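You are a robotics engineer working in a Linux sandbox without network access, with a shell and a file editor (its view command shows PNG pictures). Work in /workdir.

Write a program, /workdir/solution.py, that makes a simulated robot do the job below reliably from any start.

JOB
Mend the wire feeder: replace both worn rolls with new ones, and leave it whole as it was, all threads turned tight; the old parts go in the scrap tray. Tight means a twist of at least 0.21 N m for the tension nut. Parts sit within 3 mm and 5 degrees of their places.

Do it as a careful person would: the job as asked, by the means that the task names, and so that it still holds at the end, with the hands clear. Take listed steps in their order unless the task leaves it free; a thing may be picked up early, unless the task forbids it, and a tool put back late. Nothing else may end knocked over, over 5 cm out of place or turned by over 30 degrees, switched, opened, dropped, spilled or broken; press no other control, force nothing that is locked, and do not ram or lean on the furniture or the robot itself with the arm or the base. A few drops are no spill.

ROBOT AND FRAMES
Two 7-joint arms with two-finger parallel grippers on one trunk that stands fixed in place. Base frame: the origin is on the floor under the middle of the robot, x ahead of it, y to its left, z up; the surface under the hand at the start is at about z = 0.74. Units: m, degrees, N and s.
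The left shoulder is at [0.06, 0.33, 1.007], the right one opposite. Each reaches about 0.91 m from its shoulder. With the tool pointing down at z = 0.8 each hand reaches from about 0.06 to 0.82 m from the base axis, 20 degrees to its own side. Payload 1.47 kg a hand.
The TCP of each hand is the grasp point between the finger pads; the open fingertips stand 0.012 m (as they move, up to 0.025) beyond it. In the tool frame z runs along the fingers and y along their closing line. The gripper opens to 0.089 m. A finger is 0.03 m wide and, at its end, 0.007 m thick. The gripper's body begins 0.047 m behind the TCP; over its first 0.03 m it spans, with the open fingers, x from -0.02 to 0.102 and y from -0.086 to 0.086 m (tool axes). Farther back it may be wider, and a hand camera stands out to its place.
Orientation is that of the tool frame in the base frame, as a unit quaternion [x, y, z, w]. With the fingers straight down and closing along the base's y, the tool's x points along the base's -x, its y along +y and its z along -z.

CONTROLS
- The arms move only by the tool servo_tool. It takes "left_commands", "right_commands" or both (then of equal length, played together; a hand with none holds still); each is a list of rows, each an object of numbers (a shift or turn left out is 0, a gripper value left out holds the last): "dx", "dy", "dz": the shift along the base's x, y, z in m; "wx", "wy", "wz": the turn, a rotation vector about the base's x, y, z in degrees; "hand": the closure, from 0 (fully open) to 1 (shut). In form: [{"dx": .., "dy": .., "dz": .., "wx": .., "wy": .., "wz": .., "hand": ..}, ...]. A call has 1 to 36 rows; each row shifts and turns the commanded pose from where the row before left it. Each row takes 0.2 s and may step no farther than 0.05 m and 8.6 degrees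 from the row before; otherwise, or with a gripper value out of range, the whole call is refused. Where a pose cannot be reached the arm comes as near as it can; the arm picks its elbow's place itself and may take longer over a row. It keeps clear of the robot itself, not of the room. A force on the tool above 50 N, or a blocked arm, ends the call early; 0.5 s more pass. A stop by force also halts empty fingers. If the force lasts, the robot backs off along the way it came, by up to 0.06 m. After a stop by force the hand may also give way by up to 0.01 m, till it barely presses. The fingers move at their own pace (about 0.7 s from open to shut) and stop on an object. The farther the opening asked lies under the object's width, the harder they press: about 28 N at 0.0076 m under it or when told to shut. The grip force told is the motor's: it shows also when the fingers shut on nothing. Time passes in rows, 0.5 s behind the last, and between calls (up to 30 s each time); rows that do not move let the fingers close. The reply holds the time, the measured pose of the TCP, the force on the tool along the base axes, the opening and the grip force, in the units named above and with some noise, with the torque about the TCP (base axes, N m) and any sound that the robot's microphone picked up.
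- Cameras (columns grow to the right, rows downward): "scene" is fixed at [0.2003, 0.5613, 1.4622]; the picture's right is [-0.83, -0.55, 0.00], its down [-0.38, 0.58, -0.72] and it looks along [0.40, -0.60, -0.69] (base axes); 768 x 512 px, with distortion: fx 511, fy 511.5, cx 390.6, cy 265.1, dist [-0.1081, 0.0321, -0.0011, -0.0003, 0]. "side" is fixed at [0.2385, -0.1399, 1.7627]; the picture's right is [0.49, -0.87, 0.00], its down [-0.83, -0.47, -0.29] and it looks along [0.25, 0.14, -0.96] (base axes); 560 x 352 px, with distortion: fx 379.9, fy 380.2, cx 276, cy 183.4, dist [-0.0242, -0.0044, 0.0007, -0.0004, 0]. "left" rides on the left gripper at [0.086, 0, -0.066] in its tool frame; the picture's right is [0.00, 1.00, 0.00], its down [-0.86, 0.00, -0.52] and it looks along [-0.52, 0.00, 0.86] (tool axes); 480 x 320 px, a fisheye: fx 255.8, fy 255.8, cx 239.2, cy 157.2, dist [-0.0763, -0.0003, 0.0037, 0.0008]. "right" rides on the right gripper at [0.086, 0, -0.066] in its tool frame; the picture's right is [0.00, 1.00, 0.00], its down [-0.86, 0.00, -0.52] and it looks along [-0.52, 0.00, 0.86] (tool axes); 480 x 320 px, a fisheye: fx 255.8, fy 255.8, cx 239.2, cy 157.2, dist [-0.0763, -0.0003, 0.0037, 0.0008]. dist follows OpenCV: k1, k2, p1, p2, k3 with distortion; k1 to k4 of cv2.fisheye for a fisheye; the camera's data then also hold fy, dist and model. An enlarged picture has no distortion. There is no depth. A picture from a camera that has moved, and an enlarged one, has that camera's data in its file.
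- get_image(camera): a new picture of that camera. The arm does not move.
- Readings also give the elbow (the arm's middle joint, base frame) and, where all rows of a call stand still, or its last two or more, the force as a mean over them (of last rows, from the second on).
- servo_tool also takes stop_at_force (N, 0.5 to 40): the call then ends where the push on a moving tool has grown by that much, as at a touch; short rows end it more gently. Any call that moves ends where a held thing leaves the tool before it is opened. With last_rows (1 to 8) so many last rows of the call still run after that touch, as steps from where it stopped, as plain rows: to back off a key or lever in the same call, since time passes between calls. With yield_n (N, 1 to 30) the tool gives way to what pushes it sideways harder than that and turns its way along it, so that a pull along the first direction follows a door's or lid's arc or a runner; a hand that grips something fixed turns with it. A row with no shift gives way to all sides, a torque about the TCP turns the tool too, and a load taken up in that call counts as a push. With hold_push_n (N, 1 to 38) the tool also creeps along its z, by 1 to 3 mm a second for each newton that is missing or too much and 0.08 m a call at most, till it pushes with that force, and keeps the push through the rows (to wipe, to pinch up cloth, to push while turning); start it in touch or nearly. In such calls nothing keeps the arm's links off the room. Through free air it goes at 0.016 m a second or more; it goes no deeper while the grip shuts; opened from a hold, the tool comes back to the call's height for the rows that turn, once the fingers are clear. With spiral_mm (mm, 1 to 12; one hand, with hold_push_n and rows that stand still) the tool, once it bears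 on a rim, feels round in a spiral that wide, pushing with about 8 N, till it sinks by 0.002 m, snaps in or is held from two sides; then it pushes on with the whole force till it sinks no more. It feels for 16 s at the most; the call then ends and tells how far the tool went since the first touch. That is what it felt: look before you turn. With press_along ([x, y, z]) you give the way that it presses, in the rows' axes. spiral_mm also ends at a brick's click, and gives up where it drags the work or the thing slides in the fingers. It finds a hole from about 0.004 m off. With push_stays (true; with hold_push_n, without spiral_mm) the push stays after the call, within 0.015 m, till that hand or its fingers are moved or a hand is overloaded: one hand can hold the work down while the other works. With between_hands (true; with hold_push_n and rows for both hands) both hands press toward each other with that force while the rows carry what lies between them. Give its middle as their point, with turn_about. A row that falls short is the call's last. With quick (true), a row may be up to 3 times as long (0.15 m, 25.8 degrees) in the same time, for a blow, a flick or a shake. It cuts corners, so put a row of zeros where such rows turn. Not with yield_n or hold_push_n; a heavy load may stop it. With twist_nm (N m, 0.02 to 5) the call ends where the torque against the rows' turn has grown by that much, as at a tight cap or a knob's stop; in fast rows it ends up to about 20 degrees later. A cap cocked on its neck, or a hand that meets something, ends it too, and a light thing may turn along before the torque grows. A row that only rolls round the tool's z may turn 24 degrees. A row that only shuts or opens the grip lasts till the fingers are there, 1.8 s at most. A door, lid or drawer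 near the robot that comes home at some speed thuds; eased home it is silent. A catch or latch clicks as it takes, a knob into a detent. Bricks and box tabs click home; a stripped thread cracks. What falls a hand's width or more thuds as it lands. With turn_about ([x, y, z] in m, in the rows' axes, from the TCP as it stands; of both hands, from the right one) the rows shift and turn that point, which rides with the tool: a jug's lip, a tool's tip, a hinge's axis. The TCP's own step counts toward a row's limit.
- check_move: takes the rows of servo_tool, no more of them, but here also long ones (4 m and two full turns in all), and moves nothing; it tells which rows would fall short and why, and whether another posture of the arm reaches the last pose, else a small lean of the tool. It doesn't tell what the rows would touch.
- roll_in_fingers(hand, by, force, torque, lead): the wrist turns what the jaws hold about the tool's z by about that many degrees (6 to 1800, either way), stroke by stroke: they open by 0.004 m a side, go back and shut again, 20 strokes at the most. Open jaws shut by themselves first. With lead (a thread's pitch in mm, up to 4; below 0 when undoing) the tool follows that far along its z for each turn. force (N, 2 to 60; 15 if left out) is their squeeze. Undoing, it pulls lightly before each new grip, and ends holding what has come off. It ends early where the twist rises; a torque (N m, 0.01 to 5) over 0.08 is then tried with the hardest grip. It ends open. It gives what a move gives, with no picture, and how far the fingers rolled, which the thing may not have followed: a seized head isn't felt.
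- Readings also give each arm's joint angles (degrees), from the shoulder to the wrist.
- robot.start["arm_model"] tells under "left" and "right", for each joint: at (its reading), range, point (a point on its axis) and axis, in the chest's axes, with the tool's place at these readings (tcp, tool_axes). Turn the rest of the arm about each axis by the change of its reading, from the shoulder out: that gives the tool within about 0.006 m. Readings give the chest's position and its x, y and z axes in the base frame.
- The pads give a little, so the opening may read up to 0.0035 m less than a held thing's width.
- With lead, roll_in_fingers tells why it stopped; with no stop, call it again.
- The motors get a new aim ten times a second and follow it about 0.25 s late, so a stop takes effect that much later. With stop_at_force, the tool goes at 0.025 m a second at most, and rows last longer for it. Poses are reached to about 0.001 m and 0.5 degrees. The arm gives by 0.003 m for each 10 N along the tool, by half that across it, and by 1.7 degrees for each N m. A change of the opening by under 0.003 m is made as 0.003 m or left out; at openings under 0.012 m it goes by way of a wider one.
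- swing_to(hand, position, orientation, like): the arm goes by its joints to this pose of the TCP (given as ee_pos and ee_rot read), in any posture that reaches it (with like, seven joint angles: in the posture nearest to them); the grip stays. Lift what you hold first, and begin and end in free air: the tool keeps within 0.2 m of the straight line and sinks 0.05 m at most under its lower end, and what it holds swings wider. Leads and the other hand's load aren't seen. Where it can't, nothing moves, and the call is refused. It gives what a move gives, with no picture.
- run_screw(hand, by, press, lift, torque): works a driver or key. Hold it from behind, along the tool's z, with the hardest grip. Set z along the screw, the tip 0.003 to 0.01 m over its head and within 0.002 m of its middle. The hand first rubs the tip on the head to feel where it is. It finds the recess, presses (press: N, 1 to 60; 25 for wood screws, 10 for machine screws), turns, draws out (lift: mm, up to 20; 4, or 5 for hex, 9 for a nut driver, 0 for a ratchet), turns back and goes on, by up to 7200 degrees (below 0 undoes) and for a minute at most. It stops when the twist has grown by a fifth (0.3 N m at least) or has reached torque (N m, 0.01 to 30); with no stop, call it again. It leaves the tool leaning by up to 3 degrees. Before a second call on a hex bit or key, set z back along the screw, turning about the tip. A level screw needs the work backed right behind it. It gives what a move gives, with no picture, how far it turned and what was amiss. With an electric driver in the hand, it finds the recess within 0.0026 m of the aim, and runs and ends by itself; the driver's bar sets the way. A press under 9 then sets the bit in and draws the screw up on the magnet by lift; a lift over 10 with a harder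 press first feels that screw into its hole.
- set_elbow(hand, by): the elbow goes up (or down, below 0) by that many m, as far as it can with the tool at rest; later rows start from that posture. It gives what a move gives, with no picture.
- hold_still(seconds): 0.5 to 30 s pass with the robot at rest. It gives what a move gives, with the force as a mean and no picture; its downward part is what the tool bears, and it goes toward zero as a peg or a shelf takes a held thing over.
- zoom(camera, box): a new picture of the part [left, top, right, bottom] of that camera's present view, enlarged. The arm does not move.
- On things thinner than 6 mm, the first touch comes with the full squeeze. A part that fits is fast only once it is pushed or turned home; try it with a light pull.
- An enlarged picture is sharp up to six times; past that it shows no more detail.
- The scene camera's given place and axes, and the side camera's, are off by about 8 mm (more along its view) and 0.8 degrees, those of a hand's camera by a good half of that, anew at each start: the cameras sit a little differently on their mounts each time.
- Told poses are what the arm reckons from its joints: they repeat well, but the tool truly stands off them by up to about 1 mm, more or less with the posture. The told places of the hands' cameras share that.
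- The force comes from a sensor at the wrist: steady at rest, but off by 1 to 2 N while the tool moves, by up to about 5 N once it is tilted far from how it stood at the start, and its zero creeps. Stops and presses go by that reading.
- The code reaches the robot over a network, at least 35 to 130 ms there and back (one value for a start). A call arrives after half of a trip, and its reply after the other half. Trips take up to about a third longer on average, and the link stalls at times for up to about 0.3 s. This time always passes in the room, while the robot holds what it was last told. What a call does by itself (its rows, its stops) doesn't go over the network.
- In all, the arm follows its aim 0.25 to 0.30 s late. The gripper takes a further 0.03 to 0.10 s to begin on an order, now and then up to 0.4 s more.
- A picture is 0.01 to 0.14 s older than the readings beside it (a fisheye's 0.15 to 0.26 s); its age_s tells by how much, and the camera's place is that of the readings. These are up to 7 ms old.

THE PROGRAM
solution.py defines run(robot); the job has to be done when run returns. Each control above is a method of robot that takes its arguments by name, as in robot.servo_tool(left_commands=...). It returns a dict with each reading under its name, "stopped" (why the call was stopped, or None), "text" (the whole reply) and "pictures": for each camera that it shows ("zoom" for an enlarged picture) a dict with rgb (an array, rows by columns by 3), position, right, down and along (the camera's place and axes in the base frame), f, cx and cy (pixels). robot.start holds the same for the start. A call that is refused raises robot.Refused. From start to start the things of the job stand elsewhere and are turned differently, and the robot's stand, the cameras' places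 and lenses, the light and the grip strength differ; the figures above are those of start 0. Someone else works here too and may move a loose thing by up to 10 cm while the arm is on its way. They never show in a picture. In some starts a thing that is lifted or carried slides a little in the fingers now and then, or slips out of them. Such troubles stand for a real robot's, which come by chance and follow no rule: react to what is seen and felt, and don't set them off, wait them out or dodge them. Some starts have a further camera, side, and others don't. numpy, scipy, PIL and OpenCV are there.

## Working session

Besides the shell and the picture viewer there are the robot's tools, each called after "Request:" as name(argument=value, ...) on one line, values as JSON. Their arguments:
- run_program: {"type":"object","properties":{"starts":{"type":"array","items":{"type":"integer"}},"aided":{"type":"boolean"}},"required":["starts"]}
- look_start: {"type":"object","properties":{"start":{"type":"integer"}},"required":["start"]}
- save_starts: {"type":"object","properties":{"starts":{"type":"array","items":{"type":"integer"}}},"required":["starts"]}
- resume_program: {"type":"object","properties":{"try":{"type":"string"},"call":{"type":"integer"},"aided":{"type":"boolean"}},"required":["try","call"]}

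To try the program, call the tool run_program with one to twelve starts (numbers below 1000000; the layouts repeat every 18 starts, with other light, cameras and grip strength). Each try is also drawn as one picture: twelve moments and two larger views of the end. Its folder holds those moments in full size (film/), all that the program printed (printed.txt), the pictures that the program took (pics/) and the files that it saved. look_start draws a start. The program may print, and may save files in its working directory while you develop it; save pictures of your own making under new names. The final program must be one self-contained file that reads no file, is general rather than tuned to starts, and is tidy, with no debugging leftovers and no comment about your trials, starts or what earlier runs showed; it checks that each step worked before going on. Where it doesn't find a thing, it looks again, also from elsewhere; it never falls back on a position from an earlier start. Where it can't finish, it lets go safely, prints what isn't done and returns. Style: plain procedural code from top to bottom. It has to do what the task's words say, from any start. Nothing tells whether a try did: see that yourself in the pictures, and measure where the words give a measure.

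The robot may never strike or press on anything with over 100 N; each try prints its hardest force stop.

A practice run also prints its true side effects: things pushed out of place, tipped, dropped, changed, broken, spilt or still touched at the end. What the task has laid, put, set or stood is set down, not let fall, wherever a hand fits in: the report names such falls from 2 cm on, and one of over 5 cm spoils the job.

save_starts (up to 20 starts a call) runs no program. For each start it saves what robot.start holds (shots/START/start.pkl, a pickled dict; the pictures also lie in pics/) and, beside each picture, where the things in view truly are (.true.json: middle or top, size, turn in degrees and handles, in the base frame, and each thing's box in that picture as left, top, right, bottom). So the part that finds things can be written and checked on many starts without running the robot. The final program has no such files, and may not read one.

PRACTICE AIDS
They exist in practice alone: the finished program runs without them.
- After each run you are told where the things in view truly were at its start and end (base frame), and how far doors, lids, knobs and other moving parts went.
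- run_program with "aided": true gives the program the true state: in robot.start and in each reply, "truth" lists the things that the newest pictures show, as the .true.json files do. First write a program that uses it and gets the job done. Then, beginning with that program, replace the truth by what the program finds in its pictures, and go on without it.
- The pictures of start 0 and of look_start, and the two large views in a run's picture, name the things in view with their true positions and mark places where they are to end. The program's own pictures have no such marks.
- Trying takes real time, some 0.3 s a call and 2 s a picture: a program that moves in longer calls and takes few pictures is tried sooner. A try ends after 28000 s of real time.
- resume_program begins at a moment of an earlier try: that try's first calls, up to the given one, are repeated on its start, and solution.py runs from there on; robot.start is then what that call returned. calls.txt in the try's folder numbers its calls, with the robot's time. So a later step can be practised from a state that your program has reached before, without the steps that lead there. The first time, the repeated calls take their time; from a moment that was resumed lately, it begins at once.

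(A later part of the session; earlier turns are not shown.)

```bash
cd /workdir && cat build.sh && cat src/1_head.py src/2_motion.py
```

```text
#!/bin/bash
# build.sh [dev]: assemble solution.py from src/ (dev adds logging hooks)
cd /workdir; cat src/[1-7]_*.py > dev/prog.py; cp dev/prog.py solution.py
[ "$1" = dev ] && cat dev/hooks.py >> solution.py
python -c "import ast;ast.parse(open('/workdir/solution.py').read())" && wc -l solution.py
"""Mend the wire feeder.

The nuts, the pressure bridge and the caps come off and are laid on the table. The worn rolls go
into the scrap tray and the new ones onto the hex shafts. Then caps, bridge and nuts go back, and
the nuts are turned tight. Everything is found with the hands' cameras.

Units are m, degrees and N. A thing's pose is [x, y, z, yaw, tilt about x, tilt about y] of the
middle of its top; for the bridge, of its plate's top. A hand's attitude is a yaw about the
vertical and a lean about its closing line.
"""
import math
from types import SimpleNamespace

import cv2
import numpy as np
from scipy.optimize import least_squares
from scipy.spatial.transform import Rotation

SIDE = {"left": 1, "right": -1}
TABLE = 0.74
UP = np.array([0.0, 0.0, 1.0])
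S = SimpleNamespace()  # the robot, its last readings and all that is known of the bench


class Mishap(Exception):
    """A step went wrong in a way that allows another try."""


class GiveUp(Exception):
    """The job cannot be finished."""


# ---------------------------------------------------------------- the parts

# An edge is (points, outward normals, side). Side 1 shows only where it faces the camera,
# -1 only where it faces away, 0 always.
def circle(radius, depth=0.0, side=0, centre=(0, 0), count=48):
    angles = np.arange(count) * 2 * np.pi / count
    outward = np.stack([np.cos(angles), np.sin(angles), 0 * angles], -1)
    return outward * radius + [*centre, -depth], outward, np.full(count, side)


def polygon(corners, count):
    edges = []
    for start, end in zip(corners, np.roll(corners, -1, 0)):
        start, end = np.r_[start, 0], np.r_[end, 0]
        outward = np.cross(end - start, UP) / np.linalg.norm(end - start)
        points = start + np.linspace(0.14, 0.86, count)[:, None] * (end - start)
        edges.append((points, np.tile(outward, (count, 1)), np.zeros(count)))
    return outline(*edges)


def rectangle(x, y):
    return polygon(np.array([(-x, -y), (x, -y), (x, y), (-x, y)]), 20)


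def outline(*edges):
    return tuple(np.concatenate(column) for column in zip(*edges))


HEX_BORE = polygon(circle(0.0103, count=6)[0][:, :2], 6)
POST, SHAFT = np.array([-0.024, 0.092]), np.array([-0.016, 0.04])  # left ones, from the plate's middle

# width: between the jaws; half: half the footprint; grip: the TCP over the top when gripped;
# seat: the top's height on the feeder; lead: the way from there till it is free;
# period: the turn after which it is the same again (0 if round); rim: the depth of its widest edge;
# match: the share of its outline that a picture has to show.
KINDS = {
    "nut": SimpleNamespace(
        width=0.028, half=(0.014, 0.014), tall=0.018, grip=0.0105, seat=0.853, lead=0.018, period=0,
        rim=0.0, match=0.42,
        edges=outline(circle(0.0136), circle(0.0136, 0.0111, 1), circle(0.00435, count=24))),
    "cap": SimpleNamespace(
        width=0.018, half=(0.013, 0.013), tall=0.017, grip=0.0125, seat=0.825, lead=0.009, period=0,
        rim=0.0145, match=0.45,
        edges=outline(circle(0.007, 0, 1, count=32), circle(0.009, 0.002, -1),
                      circle(0.013, 0.0145, 1), circle(0.013, 0.017, 1))),
    "worn roll": SimpleNamespace(
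        width=0.04, half=(0.02, 0.02), tall=0.014, grip=0.0135, seat=0.808, lead=0.014, period=60,
        rim=0.0, match=0.55,
        edges=outline(circle(0.02), circle(0.02, 0.014, 1), HEX_BORE)),
    "new roll": SimpleNamespace(
        width=0.04, half=(0.02, 0.02), tall=0.014, grip=0.0135, seat=0.808, lead=0.014, period=60,
        rim=0.0, match=0.7,
        edges=outline(circle(0.02), circle(0.017), circle(0.014), HEX_BORE)),
    "bridge": SimpleNamespace(
        width=0.044, half=(0.036, 0.104), tall=0.049, grip=0.0305, seat=0.835, lead=0.067, period=360,
        rim=0.0, match=0.5,
        edges=outline(rectangle(0.036, 0.104),
                      *[circle(radius, centre=hole * [1, side], count=16)
                        for radius, hole in ((0.00675, SHAFT), (0.0044, POST)) for side in (1, -1)])),
    "tray": SimpleNamespace(
        half=(0.055, 0.075), tall=0.035, period=180, rim=0.0, match=0.55,
        edges=rectangle(0.055, 0.075)),
}
BRIDGE, TRAY = "pressure bridge", "scrap tray"
TRAY_FLOOR, DECK = TABLE + 0.004, TABLE + 0.05
PITCH = 0.00125  # of the nuts' thread
THREAD = 0.0075  # a nut rises so far from tight till it is free
TIGHT = 0.3  # N m; over the 0.21 asked by more than the sensor's noise

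# Blocks that stand for the feeder's fixed parts: x, y, half length in x, in y, height of the top.
FEEDER_BLOCKS = [
    (-0.002, 0, 0.064, 0.126, 0.757), (-0.003, 0, 0.053, 0.11, 0.794),  # base, deck and gears
    (0.004, 0.093, 0.003, 0.03, 0.805), (0.004, -0.093, 0.003, 0.03, 0.805),  # wire guides
    (-0.024, 0.092, 0.004, 0.004, 0.853), (-0.024, -0.092, 0.004, 0.004, 0.853),  # posts
    (-0.016, 0.04, 0.004, 0.004, 0.817), (-0.016, -0.04, 0.004, 0.004, 0.817),  # shafts
    (0.082, 0.04, 0.033, 0.022, 0.79),  # motor
]


def kind_of(name):
    return KINDS[name.split(" ", 1)[1]]


def is_large(name):
    return name in (BRIDGE, TRAY)


def wrap(angle, period=360):
    return (angle + period / 2) % period - period / 2


def distance(a, b):
    """How far two points are apart, seen from above."""
    return math.hypot(a[0] - b[0], a[1] - b[1])


def turned(xy, yaw):
    cos, sin = np.cos(np.radians(yaw)), np.sin(np.radians(yaw))
    x, y = np.moveaxis(np.asarray(xy, float), -1, 0)
    return np.stack([cos * x - sin * y, sin * x + cos * y], -1)


def beside(pose, offset):
    """The base-frame x and y of a point given in a thing's own frame."""
    return pose[:2] + turned(offset, pose[3])


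def level_pose(xy, z, yaw=0.0):
    return np.array([xy[0], xy[1], z, yaw, 0.0, 0.0])


# ---------------------------------------------------------------- the arms

def tcp(hand):
    return np.array(S.now[hand + "_ee_pos"], float) - S.bias[hand]


def tool_turn(hand):
    return Rotation.from_quat(S.now[hand + "_ee_rot"])


def gap(hand):
    return S.now[hand + "_finger_gap"]


def force(hand):
    return np.array(S.now[hand + "_wrist_force"], float)


def attitude(yaw, lean=0.0):
    return Rotation.from_euler("ZY", [yaw, 180 - lean], degrees=True)


def measured_yaw(hand):
    closing = tool_turn(hand).apply([0, 1, 0])
    return math.degrees(math.atan2(-closing[0], closing[1]))


def middle_yaw(hand, point):
    """The hand's yaw at this point with the last joint in the middle of its range."""
    x, y = point[:2] - S.shoulder[hand][:2]
    return math.degrees(math.atan2(y, x)) + 180 * SIDE[hand]


def stretch(hand, point, yaw, lean=0.0):
    """The distance from the shoulder to the wrist, as a share of the most that the arm allows."""
    along = attitude(yaw, lean).apply(UP)
    arm = point - 0.247 * along - S.shoulder[hand]
    outward = arm * [1, 1, 0] - (arm[:2] @ along[:2]) * along
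    return np.linalg.norm(arm - 0.076 * outward / np.linalg.norm(outward)) / 0.64


def within_reach(hand, point, yaw, lean=0.0):
    point = np.array(point, float)
    inward = (S.shoulder[hand] - point) * [1, 1, 0]
    for _ in range(200):
        if stretch(hand, point, yaw, lean) <= 1:
            break
        point += 0.004 * inward
    return point


def nearer_hand(point):
    return min(SIDE, key=lambda hand: distance(S.shoulder[hand], point))


def call(control, **arguments):
    """Use one of the robot's controls, and notice if what is held has left the fingers."""
    reply = getattr(S.robot, control)(**arguments)
    S.now = {**S.now, **reply}
    S.steady = control in ("hold_still", "get_image", "zoom")
    if reply.get("stopped"):
        aim = S.aim[S.hand]
        aim.point = tcp(S.hand)
        aim.yaw += wrap(measured_yaw(S.hand) - aim.yaw)
        aim.lean = math.degrees(math.asin(tool_turn(S.hand).apply([-1, 0, 0])[2]))
    if S.held:
        name = S.held.name
        if "left the tool" in (reply.get("stopped") or "") or gap(S.hand) < 0.6 * kind_of(name).width:
            S.things[name], S.held = held_pose(), None
            raise Mishap(f"the {name} slipped out of the fingers")
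    return reply


def send(rows, **options):
    for first in range(0, len(rows), 36):
        reply = call("servo_tool", **{S.hand + "_commands": rows[first:first + 36]}, **options)
        if reply["stopped"]:
            break
    return reply


def move(point, yaw=None, lean=None, step=0.04, stop_at=None):
    """Take the working hand straight to a pose. Tells whether it got there without a touch."""
    aim = S.aim[S.hand]
    yaw = aim.yaw if yaw is None else yaw
    lean = aim.lean if lean is None else lean
    way = np.asarray(point, float) - aim.point
    count = max(1, math.ceil(np.linalg.norm(way) / step),
                math.ceil(math.hypot(yaw - aim.yaw, lean - aim.lean) / 8))
    turns = [attitude(*angles) for angles in np.linspace([aim.yaw, aim.lean], [yaw, lean], count + 1)]
    steps = [np.r_[way / count, (b * a.inv()).as_rotvec(degrees=True)] for a, b in zip(turns, turns[1:])]
    rows = [dict(zip(("dx", "dy", "dz", "wx", "wy", "wz"), values.tolist())) for values in steps]
    aim.point, aim.yaw, aim.lean = aim.point + way, yaw, lean
    stopped = send(rows, **({"stop_at_force": stop_at} if stop_at else {}))["stopped"]
    if stopped and not stop_at:
        raise Mishap(f"the arm was stopped ({stopped})")
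    return not stopped


def rise(by, **options):
    return move(S.aim[S.hand].point + by * UP, **options)


def go_exactly(point, yaw=None, lean=None):
    """Move, then work off what the joints' friction leaves of the way."""
    move(point, yaw, lean, step=0.01)
    for _ in range(5):
        if distance(point, tcp(S.hand)) < 0.0003:
            break
        move(S.aim[S.hand].point + 0.6 * (point - tcp(S.hand)) * [1, 1, 0])


def jaws(opening):
    S.aim[S.hand].opening = opening
    send([{"hand": 1 - opening / 0.089}])


def square_up():
    """Bring the elbow back over the line from shoulder to hand; the tool stays where it is."""
    aim, side, joints = S.aim[S.hand], SIDE[S.hand], S.now[S.hand + "_joint angles"]
    middle = middle_yaw(S.hand, aim.point)
    like = [180 - middle * side, joints[1], 0, joints[3], 0, joints[5], (aim.yaw - middle) * side]
    try:
        call("swing_to", hand=S.hand, position=(aim.point + S.bias[S.hand]).tolist(),
             orientation=attitude(aim.yaw, aim.lean).as_quat().tolist(), like=[float(q) for q in like])
    except S.robot.Refused:
        pass


def travel(point, yaw, lean=0.0, opening=None):
    """Go up, across and down to a pose, clear of all that is known to stand on the bench."""
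    aim = S.aim[S.hand]
    point = within_reach(S.hand, point, yaw, lean)
    middle = middle_yaw(S.hand, point)
    yaw = middle + float(np.clip(wrap(yaw - middle), -163, 163))
    over = height_to_pass(point, yaw, lean, max(gap(S.hand), opening or 0))
    if aim.point[2] < over:
        move(within_reach(S.hand, [*aim.point[:2], over], aim.yaw, aim.lean))
    if opening not in (None, aim.opening):
        jaws(opening)
    move(within_reach(S.hand, [*point[:2], max(over, point[2])], yaw, lean), yaw, lean)
    square_up()
    if over > point[2] and not move(point, step=0.02, stop_at=8):
        raise Mishap("something is in the hand's way")
    if np.linalg.norm(tcp(S.hand) - point) > 0.01:
        raise Mishap("the arm fell short")


def park():
    if S.hand:
        travel([0.3, 0.5 * SIDE[S.hand], 1.03], 110 * SIDE[S.hand])
        S.hand = None


def use(hand):
    """Make this the working hand; the other one waits at its side."""
    if S.hand != hand:
        park()
        S.hand = hand
```

```bash
cd /workdir && cat src/3_room.py src/4_vision.py
```

```text
# ---------------------------------------------------------------- room to move

def blocks_of(name):
    """A loose thing as blocks: x, y, yaw, half length in x, in y, rounding, height of the top."""
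    pose, (x, y) = S.things[name], kind_of(name).half
    if name == BRIDGE:
        return [(*pose[:2], pose[3], x, y, 0, pose[2]), (*pose[:2], pose[3], 0.009, 0.022, 0, pose[2] + 0.022)]
    if name == TRAY:
        walls = [((x, 0), (0, y)), ((-x, 0), (0, y)), ((0, y), (x, 0)), ((0, -y), (x, 0))]
        return [(*beside(pose, 0.97 * np.array(middle)), pose[3], *half, 0.003, pose[2]) for middle, half in walls]
    return [(*pose[:2], 0, 0, 0, x, pose[2])]


def all_blocks(but=None):
    loose = [block for name in S.things if name != but for block in blocks_of(name)]
    return np.array(S.fixed_blocks + loose).reshape(-1, 7)


def gaps_to(blocks, points):
    """For each point and each block, the distance between them seen from above."""
    local = turned(np.asarray(points)[..., None, :2] - blocks[:, :2], -blocks[:, 2])
    return np.linalg.norm(np.maximum(np.abs(local) - blocks[:, 3:5], 0), axis=-1) - blocks[:, 5]


def hand_points(opening):
    """Points on the underside of the fingers, the body, the camera and the wrist, in tool axes."""
    profile = [(0, 0.025), (0.007, 0.025), (0.012, 0.007), (0.02, -0.015), (0.03, -0.03)]
    fingers = [(x, side * (opening / 2 + out), z) for out, z in profile for x in (-0.015, 0, 0.015) for side in (1, -1)]
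    body = [(x, y, -0.041) for x in (-0.02, 0.02) for y in np.linspace(-0.08, 0.08, 11)]
    camera = [(x, y, -0.041) for x in np.linspace(0.036, 0.102, 5) for y in (-0.026, -0.009, 0.009, 0.026)]
    wrist = [circle(radius, depth, count=8)[0] for radius, depth in ((0.06, 0.08), (0.08, 0.16), (0.09, 0.25))]
    return np.vstack([fingers, body, camera, *wrist])


def footprint(name):
    x, y = kind_of(name).half
    return np.array([(a, b) for a in np.linspace(-x, x, 3) for b in np.linspace(-y, y, 1 + math.ceil(y / 0.014))])


def height_to_pass(point, yaw, lean, opening):
    """The height of the TCP at which the hand and its load clear everything on the way to a pose."""
    aim, hand, swept = S.aim[S.hand], hand_points(opening), []
    for x, y, yaw_there, lean_there in np.linspace([*aim.point[:2], aim.yaw, aim.lean], [*point[:2], yaw, lean], 30):
        turn = attitude(yaw_there, lean_there)
        swept.append(turn.apply(hand) + [x, y, 0])
        if S.held:
            base = turned(footprint(S.held.name), yaw_there - S.held.turn)
            underside = np.c_[base, np.full(len(base), -kind_of(S.held.name).tall)]
            swept.append(underside + turn.apply(S.held.offset) + [x, y, 0])
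    swept, blocks = np.vstack(swept), all_blocks()
    ground = np.where(gaps_to(blocks, swept) < 0.025, blocks[:, 6], TABLE).max(1, initial=TABLE)
    return (ground - swept[:, 2]).max() + 0.025


def grip_point(name, pose, yaw, lean):
    """Where the TCP has to be for the pads to lie on a part."""
    height = kind_of(name).grip - 0.018 + 0.012 * abs(math.sin(math.radians(lean)))
    return pose[:3] + height * UP - 0.018 * attitude(yaw, lean).apply(UP)


def grip_cost(hand, name, pose, yaw, lean):
    """How awkward it is to grip or release a part so; infinite where it can't be done."""
    kind, point = kind_of(name), grip_point(name, pose, yaw, lean)
    on_feeder = pose[2] > kind.seat - 0.005
    reach = stretch(hand, point + (0.045 + on_feeder * kind.lead) * UP, yaw, lean)
    roll = abs(wrap(yaw - middle_yaw(hand, point)))
    if reach > 1 or roll > 162 or distance(point, S.shoulder[hand]) < 0.22 or point[1] * SIDE[hand] < -0.26:
        return math.inf
    points, blocks = attitude(yaw, lean).apply(hand_points(kind.width + 0.012)) + point, all_blocks(name)
    room = np.where(points[:, 2:] < blocks[:, 6] + 0.002, gaps_to(blocks, points), 1).min()
    if room < 0.002 or points[:, 2].min() < TABLE:
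        return math.inf
    from_behind = name == BRIDGE and abs(wrap(yaw - pose[3])) > 90  # the fingers would hide its holes
    return (3 * max(0, 1 - room / 0.02) ** 2 + (max(0, reach - 0.92) / 0.08) ** 2 + 0.5 * reach
            + (max(0, roll - 140) / 30) ** 2 + (lean / 15) ** 2 + 3 * from_behind)


def grip_turns(name):
    """The yaws of the hand against the part that give a good grip."""
    return range(0, 360, 180 if name == BRIDGE else 15)


def choose_grip(name, goals):
    """The best hand, lean and turn to take a part with, so that it can be set at one of the goals."""
    period, pose = kind_of(name).period or 15, S.things[name]
    best, choice = math.inf, None
    for lean in (0, 10, -10, 20, -20, 30, -30):
        for hand in SIDE:
            taking = {turn: grip_cost(hand, name, pose, pose[3] + turn, lean) for turn in grip_turns(name)}
            if min(taking.values()) >= best:
                continue
            setting = {turn: min((grip_cost(hand, name, goal, goal[3] + turn, lean) for goal in goals), default=0)
                       for turn in grip_turns(name)}
            for turn, cost in taking.items():
                cost += min(setting[other] for other in setting if (other - turn) % period == 0)
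                cost += 0.2 * (hand != S.hand)
                if cost < best:
                    best, choice = cost, (hand, lean, turn)
    return choice


def choose_release(goals):
    """The best of these goals for the held part, and the hand's yaw there; earlier goals count as better."""
    name, lean = S.held.name, S.aim[S.hand].lean
    period = kind_of(name).period
    choices = [(grip_cost(S.hand, name, goal, goal[3] + turn, lean) + 0.03 * rank, rank, goal[3] + turn)
               for rank, goal in enumerate(goals) for turn in grip_turns(name)
               if not period or abs(wrap(turn - S.held.turn, period)) <= 7.5 or name == BRIDGE and
               abs(wrap(turn - S.held.turn)) < 90]
    cost, rank, yaw = min(choices, default=(math.inf, 0, 0))
    if cost == math.inf:
        raise Mishap(f"the {name} can't be brought to its place in this grip")
    return goals[rank], yaw


def free_spots(name, near):
    """Places on the table for a part, within the working hand's reach, the best first."""
    offsets = [(x, y) for x in np.arange(-0.26, 0.061, 0.02) for y in np.arange(-0.52, 0.521, 0.02)]
    spots = np.array([xy for xy in beside(S.feeder, offsets)
                      if 0.3 < distance(xy, S.shoulder[S.hand]) < 0.64 and xy[1] * SIDE[S.hand] > -0.16])
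    covered = spots[:, None] + turned(footprint(name), S.feeder[3])
    room = gaps_to(all_blocks(name), covered).min((1, 2))
    cost = np.linalg.norm(spots - near[:2], axis=1) + 20 * np.maximum(0, 0.045 - room)
    for other, pose in S.things.items():
        if other == TRAY:
            cost += 10 * (np.linalg.norm(spots - pose[:2], axis=1) < 0.09)
        elif BRIDGE in (name, other) and pose[2] < DECK + 0.005:  # a part could get lost under the bridge
            cost += 5 * np.maximum(0, 0.12 - gaps_to(np.array(blocks_of(other)), covered).min((1, 2)))
    return [level_pose(spots[i], TABLE + kind_of(name).tall, S.feeder[3]) for i in np.argsort(cost)[:60]
            if room[i] > 0.01]


def tray_spots(name):
    """Places on the tray's floor where nothing lies yet, toward its ends so that both rolls find room."""
    tray = S.things[TRAY]
    spots = [beside(tray, (x, y)) for x in (0, -0.018, 0.018) for y in (0.03, -0.03, 0.046, -0.046)]
    others = [pose for other, pose in S.things.items() if other not in (name, TRAY)]
    return [level_pose(xy, TRAY_FLOOR + kind_of(name).tall, tray[3]) for xy in spots
            if all(distance(xy, pose) > 0.045 for pose in others)]


# ---------------------------------------------------------------- pictures

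def camera_at(pic, error):
    """A picture with its camera's pose corrected by a shift and a turn in tool axes."""
    tilt = Rotation.from_rotvec(pic["tool"].apply(error[3:]), degrees=True)
    return dict(pic, position=pic["tcp"] + pic["tool"].apply(error[:3] + [0.0865, 0, -0.066]),
                axes=tilt.apply(pic["told axes"]))


def as_taken(pic, axes):
    pic = dict(pic, tcp=tcp(S.hand), tool=tool_turn(S.hand))
    pic["told axes"] = np.array(axes, float)
    return camera_at(pic, S.camera_error[S.hand])


def project(pic, points):
    x, y, z = np.moveaxis((points - pic["position"]) @ pic["axes"].T, -1, 0)
    if pic.get("model") == "fisheye":
        radius = np.hypot(x, y) + 1e-9
        angle = np.minimum(np.arctan2(radius, z), 1.6)
        scale = angle * np.polyval([*pic["dist"][::-1], 1], angle ** 2) / radius
    else:
        scale = 1 / np.maximum(z, 1e-3)
    return np.stack([pic["cx"] + pic["f"] * scale * x, pic["cy"] + pic.get("fy", pic["f"]) * scale * y], -1)


def picture(centre=None, half=0.034):
    """The working hand's view; if a point is given, enlarged round it (None if that is out of view)."""
    if not S.steady:
        call("hold_still", seconds=0.5)
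    if centre is None:
        pic = call("get_image", camera=S.hand)["pictures"][S.hand]
    else:
        mount = [[0, 1, 0], [-0.856, 0, -0.517], [-0.517, 0, 0.856]]
        wide = as_taken(S.robot.start["pictures"][S.hand], tool_turn(S.hand).apply(mount))
        pixel, size = project(wide, centre[:3]), np.array(wide["rgb"].shape[1::-1])
        if np.any(np.abs(pixel - size / 2) > size / 2 - 8):
            return None
        pixels = max(40, wide["f"] * half / np.linalg.norm(centre[:3] - wide["position"]))
        box = np.r_[np.maximum(pixel - pixels, 0), np.minimum(pixel + pixels, size)].astype(int)
        pic = call("zoom", camera=S.hand, box=box.tolist())["pictures"]["zoom"]
    return as_taken(pic, [pic["right"], pic["down"], pic["along"]])


def gradients(rgb, blur):
    """Gradients of brightness and two colour differences along columns and rows, against the local light."""
    rgb = rgb.astype(np.float32)
    light = cv2.GaussianBlur(rgb.mean(2), (0, 0), 8 * blur)[..., None] + 12
    mixed = cv2.GaussianBlur(rgb, (0, 0), blur) @ np.float32([[0.33, 1, 0], [0.33, -1, 1], [0.33, 0, -1]])
    return [cv2.Sobel(mixed, cv2.CV_32F, *order) * blur / 3.2 / light for order in ((1, 0), (0, 1))]


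def edge_strength(grads, pixels, normals):
    """How strongly the picture changes across and along edges with these normals."""
    gx, gy = (cv2.remap(grad, np.float32(pixels), None, cv2.INTER_LINEAR) for grad in grads)
    nx, ny = normals[:, :1, None], normals[:, 1:, None]
    return np.linalg.norm(gx * nx + gy * ny, axis=-1), np.linalg.norm(gx * ny - gy * nx, axis=-1)


def rotation_of(pose):
    return Rotation.from_rotvec([*pose[4:], 0], degrees=True) * Rotation.from_rotvec(pose[3] * UP, degrees=True)


def visible_edges(pic, edges, pose):
    """The points of an outline that the camera can see, with their pixels and normals in the picture."""
    points, outward, side = edges
    turn = rotation_of(pose)
    places, outward = turn.apply(points) + pose[:3], turn.apply(outward)
    sight = pic["position"] - places
    facing = np.sum(outward * sight, 1) / np.linalg.norm(sight, axis=1)
    pixels = project(pic, places)
    tangents = project(pic, places + 1e-4 * np.cross(turn.apply(UP), outward)) - pixels
    normals = tangents[:, ::-1] * [1, -1] / (np.linalg.norm(tangents, axis=1, keepdims=True) + 1e-12)
    inside = np.all((pixels > 4) & (pixels < np.array(pic["rgb"].shape[1::-1]) - 5), axis=1)
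    keep = inside & ((side == 0) | (side * facing > 0.1))
    return points[keep], pixels[keep], normals[keep]


def rough_fit(pic, edges, guess, spread, blur):
    """Try the outline at all places, distances and turns within the spread; gives the best pose."""
    def steps(limit, step):
        return np.arange(-round(limit / step), round(limit / step) + 1) * step

    grads, away = gradients(pic["rgb"], 1.6 * blur), np.linalg.norm(guess[:3] - pic["position"])
    ray, metres = (guess[:3] - pic["position"]) / away, away / pic["f"]
    finest = 2 * blur * metres / np.abs(edges[0][:, :2]).max()
    offsets = steps(3 * spread[:3].max() / metres, 2 * blur)
    shifts = np.stack(np.meshgrid(offsets, offsets), -1).reshape(-1, 2)
    best, pose = 0, guess
    for depth in steps(2.5 * spread[2] / max(0.4, abs(ray[2])), away * finest):
        for yaw in steps(2.5 * spread[3], math.degrees(1.5 * finest)):
            trial = guess + [*(ray * depth), yaw, 0, 0]
            _, pixels, normals = visible_edges(pic, edges, trial)
            if len(pixels) < 24:
                continue
            across, along = edge_strength(grads, pixels[:, None] + shifts, normals)
            clear = np.maximum(across - along, 0)
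            scores = (clear / (clear + 0.15)).mean(0)
            if scores.max() > best:
                best = scores.max()
                pose = trial + [*(shifts[scores.argmax()] * metres @ pic["axes"][:2]), 0, 0, 0]
    return pose


def fit(pic, edges, guess, spread):
    """Lay an outline on the picture's edges. Gives its pose and the share of it that lies on an edge."""
    blur = 1 if pic.get("model") == "fisheye" else 2
    spread = np.array(spread, float)
    pose, grads = rough_fit(pic, edges, guess, spread, blur), gradients(pic["rgb"], blur)
    for width in (3, 2, 1.5, 1.5):
        points, pixels, normals = visible_edges(pic, edges, pose)
        if len(points) < 24:
            return guess, 0.0
        offsets = np.linspace(-1, 1, 41) * width * blur
        across, along = edge_strength(grads, pixels[:, None] + normals[:, None] * offsets[:, None], normals)
        peak = np.arange(len(points)), across.argmax(1)
        found = pixels + normals * offsets[peak[1], None]
        clear = (peak[1] % 40 > 0) & (across[peak] > np.maximum(0.05, 1.3 * along[peak]))

        def misses(trial):
            return np.sum((project(pic, rotation_of(trial).apply(points) + trial[:3]) - found) * normals, 1) / blur

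        for _ in range(4):
            miss = misses(pose)
            slopes = np.array([misses(pose + step) - miss for step in 0.01 * np.diag(spread)]) / 0.01
            weighted = slopes * clear * np.minimum(across[peak] / 0.2, 1) ** 2 / (1 + (miss / 0.6) ** 2)
            pull = weighted @ miss + (pose - guess) / np.maximum(spread, 1e-9) * (spread > 0)
            pose = pose - spread * np.linalg.solve(weighted @ slopes.T + np.eye(6), pull)
    return pose, float(np.mean(clear & (np.abs(misses(pose)) < 0.9)))


def onto_plane(pic, pose, point, normal):
    """One picture tells a distance poorly: slide the pose along the line of sight onto a plane, if that is near."""
    sight = pose[:3] - pic["position"]
    share = (point - pose[:3]) @ normal / (sight @ normal)
    return pose + [*(share * sight), 0, 0, 0] if abs(share) < 0.022 else pose


def plan_view(pic, centre, z, half, cell):
    """The picture as seen from straight above, for things at the height z; also each cell's x and y."""
    ticks = np.arange(-round(half / cell), round(half / cell) + 1) * cell
    places = np.stack(np.meshgrid(centre[0] + ticks, centre[1] + ticks, z), -1)[:, :, 0]
    return cv2.remap(pic["rgb"], np.float32(project(pic, places)), None, cv2.INTER_LINEAR), places[..., :2]


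def sightings(pic, name, z, centre, half):
    """Poses at the height z where the wide picture shows something like a thing's rim, the best first."""
    kind, cell = kind_of(name), 0.003 if is_large(name) else 0.0015
    view, places = plan_view(pic, centre, z - kind.rim, half + max(kind.half), cell)
    gx, gy = gradients(view, 1.0)
    field = np.sum((gx + 1j * gy) ** 2, -1)
    field *= 1 / (np.abs(field) + 0.03)
    points, outward, _ = (column[np.isclose(kind.edges[0][:, 2], -kind.rim)] for column in kind.edges)
    size = math.ceil(math.hypot(*kind.half) / cell) + 1
    best, yaws = np.zeros(field.shape), np.zeros(field.shape)
    for yaw in range(0, 180 if is_large(name) else 1, 3):
        kernel = np.zeros((2 * size + 1, 2 * size + 1), complex)
        columns, rows = (np.rint(turned(points[:, :2], yaw) / cell).astype(int) + size).T
        np.add.at(kernel, (rows, columns), (turned(outward[:, :2], yaw) @ [1, 1j]) ** 2 / len(points))
        score = sum(cv2.filter2D(np.float32(part(field)), -1, np.float32(part(kernel))) for part in (np.real, np.imag))
        best, yaws = np.maximum(best, score), np.where(score > best, yaw, yaws)
    peaks = np.argwhere((best > 0.2) & (best == cv2.dilate(best, np.ones((15, 15)))))
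    return [level_pose(places[tuple(peak)], z, yaws[tuple(peak)]) for peak in sorted(peaks, key=lambda p: -best[tuple(p)])]
```

```bash
cd /workdir && cat src/5_find.py src/6_handle.py
```

```text
# ---------------------------------------------------------------- finding things

def resting_heights(name):
    """The heights that a thing's top has on the table, in the tray and in its place on the feeder."""
    kind = kind_of(name)
    return [TABLE + kind.tall] + ([] if name == TRAY else [TRAY_FLOOR + kind.tall, kind.seat])


def right_colour(pic, name, pose):
    """The share of the tray's inside that shows red, or of the bridge's plate that shows white."""
    ring = rectangle(*(0.85 * np.array(kind_of(name).half)))[0]
    pixels = np.float32(project(pic, rotation_of(pose).apply(ring) + pose[:3]))
    red, green, blue = cv2.remap(pic["rgb"], pixels[None], None, cv2.INTER_LINEAR)[0].T + 4.0
    return np.mean(red > 1.65 * green if name == TRAY else (red < 1.6 * blue) & (green > 80))


def measure(name, guess, spread=0.003, pic=None):
    """Fit a thing's outline near a guess. Gives the picture, the pose and how well it fits (1 is enough)."""
    kind = kind_of(name)
    pic = pic or (picture() if is_large(name) else picture(guess, 0.025 + 3 * spread))
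    if pic is None:
        return None, guess, 0.0
    turns = [3, 1, 2] if is_large(name) else [kind.period / 5, 0, 0]
    pose, share = fit(pic, kind.edges, guess, [spread, spread, 0.003, *turns])
    if is_large(name) and right_colour(pic, name, pose) < (0.4 if pic["tcp"][2] < pose[2] + 0.09 else 0.7):
        share = 0.0
    return pic, pose, share / kind.match


def examine(name, guess, spread=0.003, pic=None):
    """Look for a thing that rests near a guess. Notes its pose and tells whether it is there."""
    pic, pose, quality = measure(name, guess * [1, 1, 1, 1, 0, 0], spread, pic)
    if quality >= 1:
        height = min(resting_heights(name), key=lambda z: abs(z - pose[2]))
        S.things[name] = onto_plane(pic, pose, height * UP, UP)
    return quality >= 1


def pick_out(pic, name, centre, half, heights):
    """Look for a thing anywhere round a centre in a wide picture, checking the likeliest places closely."""
    for z in heights:
        raised = z > TABLE + kind_of(name).tall + 0.02
        guesses = [guess for guess in sightings(pic, name, z, centre, half)
                   if (not raised or S.feeder is None or distance(guess, S.feeder) < 0.14)
                   and all(distance(guess, pose) > 0.012 or abs(pose[2] - z) > 0.008
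                           for other, pose in S.things.items() if other != name)]
        if is_large(name) and guesses:
            ways = [guess - [0, 0, 0, yaw, 0, 0] for guess in guesses[:3] for yaw in range(0, kind_of(name).period, 180)]
            if examine(name, max(ways, key=lambda way: measure(name, way, pic=pic)[2]), pic=pic):
                return True
        elif any(examine(name, guess) for guess in guesses[:2 if raised else 4]):
            return True
    return False


def look_down_on(point, yaw):
    """Give the working hand a wide view of what lies round a point."""
    view = within_reach(S.hand, [*(point[:2] - turned((0.035, 0), yaw)), 1.0], yaw)
    ground = np.where(gaps_to(all_blocks(), view) < 0.12, all_blocks()[:, 6], TABLE).max()
    travel([*view[:2], max(view[2], ground + 0.06)], yaw, opening=None if S.held else 0.089)
    return picture()


def overviews():
    """Wide pictures of the working hand's side of the table."""
    side = SIDE[S.hand]
    travel([0.42, 0.12 * side, 1.08], 15 * side, opening=None if S.held else 0.089)
    yield picture()
    if S.feeder is not None:
        travel([S.feeder[0] + 0.02, 0.5 * S.feeder[1] + 0.17 * side, 1.03], 15 * side)
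        yield picture()
    travel([0.3, 0.3 * side, 1.1], 25 * side)
    yield picture()


def search(name):
    """Find a thing again: from four sides round where it was, then all over the table."""
    kind = kind_of(name)
    heights = [TABLE + kind.tall + 0.001]
    if name != TRAY:
        heights += [kind.seat] + ([] if name == BRIDGE else [kind.seat + 0.008, DECK + kind.tall, 0.835 + kind.tall])
    last = S.things.get(name)
    for centre in [last] if last is not None else [beside(S.feeder, (0.08, y)) for y in (0.12, -0.12)]:
        use(S.hand if S.held else nearer_hand(centre))
        for yaw in (0, 90, 180, 270):
            if pick_out(look_down_on(centre, yaw * SIDE[S.hand]), name, centre, 0.13, heights):
                return True
    for hand in [S.hand] if S.held else SIDE:
        use(hand)
        for pic in overviews():
            if pick_out(pic, name, beside(S.feeder, (-0.08, 0.25 * SIDE[hand])), 0.36, heights):
                return True
    return False


def calibrate(nut):
    """Learn how the working hand's camera sits on its mount, by looking at one nut from several sides."""
    def misses(values):
        terms = [(values[2:3] - nut[2]) / 0.0003, values[3:6] / 0.004, values[6:] / 0.45]
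        for pic, seen in views:
            camera = camera_at(pic, values[3:])
            due = camera["axes"] @ (values[:3] - camera["position"])
            terms += [(due[:2] - seen[:2] * due[2] / seen[2]) / 0.00015, (due[2:] - seen[2]) / 0.001]
        return np.concatenate(terms)

    views, place = [], nut[:3]
    for over, turn, aside in ((0.08, -140, 0), (0.06, -140, 0.05), (0.06, -140, -0.05), (0.032, -140, 0),
                              (0.032, -50, 0), (0.08, -50, 0), (0.08, 40, 0), (0.032, 40, 0)):
        yaw = middle_yaw(S.hand, place) + turn * SIDE[S.hand]
        travel([*(place[:2] + turned((0, aside), yaw)), nut[2] + over], yaw, opening=0.089)
        pic, pose, quality = measure("left nut", level_pose(place, nut[2]), 0.005 if views else 0.008)
        if quality >= 1:
            views.append((pic, pic["axes"] @ (pose[:3] - pic["position"])))
            values = least_squares(misses, np.r_[place, S.camera_error[S.hand]], loss="soft_l1",
                                   x_scale=[0.001] * 6 + [0.1] * 3).x
            place, S.camera_error[S.hand] = values[:3], values[3:]
    if len(views) < 5:
        raise Mishap("the nut doesn't show clearly")
    return place


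def note_feeder():
    """Take the feeder's place from its bridge, and the places of its parts from that."""
    S.feeder = level_pose(S.things[BRIDGE], KINDS["bridge"].seat, wrap(S.things[BRIDGE][3]))
    S.fixed_blocks = [(*beside(S.feeder, (x, y)), S.feeder[3], half_x, half_y, 0, top)
                      for x, y, half_x, half_y, top in FEEDER_BLOCKS]
    S.things[BRIDGE] = S.feeder
    for side, sign in SIDE.items():
        for kind, offset in (("nut", POST), ("cap", SHAFT), ("worn roll", SHAFT)):
            S.things[f"{side} {kind}"] = level_pose(beside(S.feeder, offset * [1, sign]), KINDS[kind].seat, S.feeder[3])


def find_feeder():
    """Find the feeder, and calibrate both cameras on its nut nearest to the middle."""
    for x, y in ((0.55, 0.02), (0.44, 0.02), (0.62, 0.14), (0.62, -0.14), (0.45, -0.22), (0.45, 0.22)):
        use(nearer_hand((x, y)))
        travel([x, y, 1.08], 0, opening=0.089)
        if pick_out(picture(), BRIDGE, (x + 0.05, y), 0.3, [KINDS["bridge"].seat]):
            break
    else:
        raise GiveUp("the feeder can't be found")
    note_feeder()
    nut = min((S.things[side + " nut"] for side in SIDE), key=lambda pose: abs(pose[1]))
    first = calibrate(nut)
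    use("left" if S.hand == "right" else "right")
    S.bias[S.hand] += (calibrate(first) - first) * [1, 1, 0]  # so both hands reckon in one frame
    S.aim[S.hand].point -= S.bias[S.hand]
    travel([*beside(S.feeder, (-0.02, 0)), 0.93], S.feeder[3])
    if not examine(BRIDGE, S.feeder, 0.005):
        raise Mishap("the bridge doesn't show clearly")
    note_feeder()


def note_leaflet(pics):
    """Find the foot of the leaflet that leans back behind the feeder, and keep it as a flight of blocks."""
    paper, cell = 0, 0.005
    for pic in pics:
        view, places = plan_view(pic, beside(S.feeder, (0.16, 0)), TABLE, 0.45, cell)
        behind = turned(places - S.feeder[:2], -S.feeder[3])[..., 0] > 0.09
        red, blue = view[..., 0] + 4.0, view[..., 2] + 4.0
        wood = ~behind & (red > 40)
        paleness = np.log(blue / red / np.median((blue / red)[wood]))
        paper = np.maximum(paper, np.clip(paleness / 0.12 - 0.8, 0, 1) * (red > 0.7 * np.median(red[wood])))
    ticks = np.arange(-52, 53) * cell
    best, foot = 0.35, None
    for yaw in S.feeder[3] + np.arange(-40, 41, 2):
        depth, aside = np.moveaxis(turned(np.stack(np.meshgrid(ticks, ticks), -1), -yaw), -1, 0)
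        sheet, around = (np.abs(depth - 0.01) < 0.01) & (np.abs(aside) < 0.21), (np.abs(depth) < 0.02) & (np.abs(aside) < 0.24)
        score = behind * cv2.filter2D(np.float32(paper), -1, np.float32((2.0 * sheet - around) / sheet.sum()))
        if score.max() > best:
            best, foot = score.max(), level_pose(places[np.unravel_index(score.argmax(), score.shape)], TABLE, yaw)
    if foot is not None:
        S.fixed_blocks += [(*beside(foot, ((0.2 + depth) / 2, 0)), foot[3], (0.2 - depth) / 2, 0.22, 0, TABLE + 2 * depth + 0.02)
                           for depth in np.arange(0, 0.14, 0.015)]


def survey():
    """Find the tray, the new rolls and the leaflet."""
    wanted, forward = [TRAY, "left new roll", "right new roll"], []
    for hand in sorted(SIDE, key=lambda hand: hand != S.hand):
        use(hand)
        for number, pic in zip(range(2), overviews()):
            forward += [pic] * number
            for name in wanted:
                if name not in S.things:
                    pick_out(pic, name, beside(S.feeder, (-0.08, 0.25 * SIDE[hand])), 0.36, resting_heights(name)[:1])
    note_leaflet(forward)
    for name in wanted:
        if name not in S.things and not search(name):
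            raise GiveUp(f"the {name} can't be found")


# ---------------------------------------------------------------- handling parts

def held_pose():
    """Where the held part should be, if it hasn't slid."""
    return level_pose(*np.split(tcp(S.hand) + tool_turn(S.hand).apply(S.held.offset), [2]), 0) + [
        0, 0, 0, measured_yaw(S.hand) - S.held.turn, 0, 0]


def check_grip():
    """See how the part sits in the fingers now. Gives its pose, or None if it doesn't sit straight."""
    due = held_pose()
    pic, pose, quality = measure(S.held.name, due)
    if quality < 0.75:
        return None
    if S.held.name != BRIDGE:
        pose = onto_plane(pic, pose, due[:3], tool_turn(S.hand).apply([1, 0, 0]))
    S.held.offset = tool_turn(S.hand).inv().apply(pose[:3] - tcp(S.hand))
    S.held.turn += due[3] - pose[3]
    return pose


def hand_over(goal, yaw, lean):
    """Where the TCP has to be for the held part to be at a goal."""
    return goal[:3] - attitude(yaw, lean).apply(S.held.offset)


def take(name, hand, lean, turn):
    """Go down on a part, looking on the way, grip it and lift it free. False if it has to be planned anew."""
    kind, planned = kind_of(name), S.things[name]
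    use(hand)
    yaw = planned[3] + turn
    travel(grip_point(name, planned, yaw, lean) + 0.045 * UP, yaw, lean, kind.width + 0.012)
    for around in (False, True):
        if not examine(name, S.things[name], 0.002 if around else 0.004):
            raise Mishap(f"the {name} isn't where it was")
        pose = S.things[name]
        if np.linalg.norm(pose[:3] - planned[:3]) > 0.005 or abs(pose[3] - planned[3]) > 6:
            return False
        yaw = S.aim[hand].yaw + wrap(pose[3] + turn - S.aim[hand].yaw)
        point = grip_point(name, pose, yaw, lean)
        if not around:
            move(point + 0.035 * UP, yaw)
            if not move(point, step=0.005, stop_at=6):
                raise Mishap(f"the fingers met something at the {name}")
    go_exactly(point, yaw)
    S.places.setdefault(name, pose)
    jaws(0)
    if abs(gap(hand) - kind.width) > 0.004:
        jaws(kind.width + 0.012)
        raise Mishap(f"the fingers missed the {name}")
    offset = tool_turn(hand).inv().apply(pose[:3] - tcp(hand)) * [1, 0, 1]
    S.held = SimpleNamespace(name=name, offset=offset, turn=turn)
    del S.things[name]
    lead = kind.lead + kind.seat - pose[2] if pose[2] > kind.seat - 0.005 else 0
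    if not rise(max(lead, 0) + 0.012, step=0.004, stop_at=18):
        move(point, step=0.004, stop_at=8)
        let_go(pose)
        raise Mishap(f"the {name} doesn't come free")
    return True


def let_go(pose):
    """Open the fingers on a part that rests at this pose, and lift them clear of it."""
    name = S.held.name
    S.things[name], S.held = pose, None
    jaws(kind_of(name).width + 0.012)
    rise(0.045)


def set_down(goals):
    """Set the held part down at the best of these places; where something is in the way, at the next best."""
    name, lean = S.held.name, S.aim[S.hand].lean
    for _ in range(3):
        goal, yaw = choose_release(goals)
        travel(hand_over(goal, yaw, lean) + 0.025 * UP, yaw, lean)
        check_grip()
        point = hand_over(goal, yaw, lean)
        if move(point + 0.006 * UP, step=0.005, stop_at=4):
            rise(-0.014, step=0.002, stop_at=2.5)
        if held_pose()[2] < goal[2] + 0.008:
            return let_go(level_pose(held_pose(), goal[2], held_pose()[3]))
        rise(0.03)
        goals = [other for other in goals if distance(other, goal) > 0.045]
    raise Mishap(f"something is in the way of the {name}")


def fetch(name, goals):
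    """Take a part in a grip that suits the goals, setting it down in front of the feeder to regrip if need be."""
    for _ in range(6):
        direct = choose_grip(name, goals)
        grip = direct or choose_grip(name, [])
        if grip is None:
            raise Mishap(f"there is no room to grip the {name}")
        if take(name, *grip):
            if direct:
                return
            set_down(free_spots(name, np.array([S.feeder[0] - 0.16, 0])))
    raise Mishap(f"the {name} can't be gripped as it is needed")


def slide_on(name, rest):
    """Fetch a part and lower it over its shaft or posts till it rests so far over its place.

    Where it catches, it backs off and tries a little to the side. It is still held at the end."""
    kind, goal = kind_of(name), S.places[name]
    fetch(name, [goal])
    yaw, lean = choose_release([goal])[1], S.aim[S.hand].lean
    above = (kind.lead + 0.012) * UP
    travel(hand_over(goal, yaw, lean) + above, yaw, lean)
    for _ in range(2):
        pose = check_grip()
        if pose is None:
            raise Mishap(f"the {name} doesn't sit straight in the fingers")
        yaw = S.aim[S.hand].yaw + (wrap(goal[3] - pose[3], kind.period) if kind.period else 0)
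        tilt = turned(pose[4:] - goal[4:], -yaw)[1]
        lean += tilt
        change = abs(yaw - S.aim[S.hand].yaw) + abs(tilt)
        move(hand_over(goal, yaw, lean) + above, yaw, lean)
        if change < 0.5:
            break
    point, height = hand_over(goal, yaw, lean), kind.lead + 0.002
    nudges = [(0, 0)] + [turned((radius, 0), angle + 30 * ring) for ring, radius in enumerate((0.001, 0.002))
                         for angle in (0, 180, 60, 240, 120, 300)]
    for nudge in nudges:
        go_exactly(point + [*nudge, height])
        move([*S.aim[S.hand].point[:2], point[2] + rest - 0.003], step=0.002, stop_at=4)
        height = tcp(S.hand)[2] - point[2]
        if height < rest + 0.003:
            return
        height += 0.003
        rise(0.003)
    raise Mishap(f"the {name} doesn't go on")


def confirm(name, rest=0.0):
    """See that a part lies in its place, so far over it as told."""
    goal = S.places[name]
    if not examine(name, goal + [0, 0, rest, 0, 0, 0]):
        raise Mishap(f"the {name} doesn't show in its place")
    pose = S.things[name]
    if distance(pose, goal) > 0.003 or abs(pose[2] - goal[2] - rest) > 0.002:
        raise Mishap(f"the {name} doesn't sit right")


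def reach_for_nut(name, turn):
    """Put the open fingers round a nut on its post, with the wrist turned so far from its middle."""
    post = S.things[name]
    use(nearer_hand(post))
    yaw = middle_yaw(S.hand, post) - 45 * SIDE[S.hand] + turn
    travel(grip_point(name, post, yaw, 0) + 0.03 * UP, yaw, opening=0.04)
    if not examine(name, post) or distance(S.things[name], post) > 0.004:
        raise Mishap(f"the {name} isn't on its post")
    point = grip_point(name, level_pose(S.places.setdefault(name, S.things[name]), S.things[name][2]), yaw, 0)
    if not move(point, step=0.005, stop_at=6):
        raise Mishap(f"the fingers met something at the {name}")
    go_exactly(point)
    return point


def roll(by, to, rows=9, **options):
    """Turn the hand about its own axis while it goes to a point. Tells whether it turned all the way."""
    aim = S.aim[S.hand]
    drift = tcp(S.hand) - aim.point
    way = to - aim.point - (drift - np.clip(drift, -0.0005, 0.0005))
    aim.point, aim.yaw = np.array(to), aim.yaw + by
    row = dict(zip(("dx", "dy", "dz", "wz"), (np.r_[way * UP, by] / rows).tolist()))
    return not send([row] * rows, **options)["stopped"]
```

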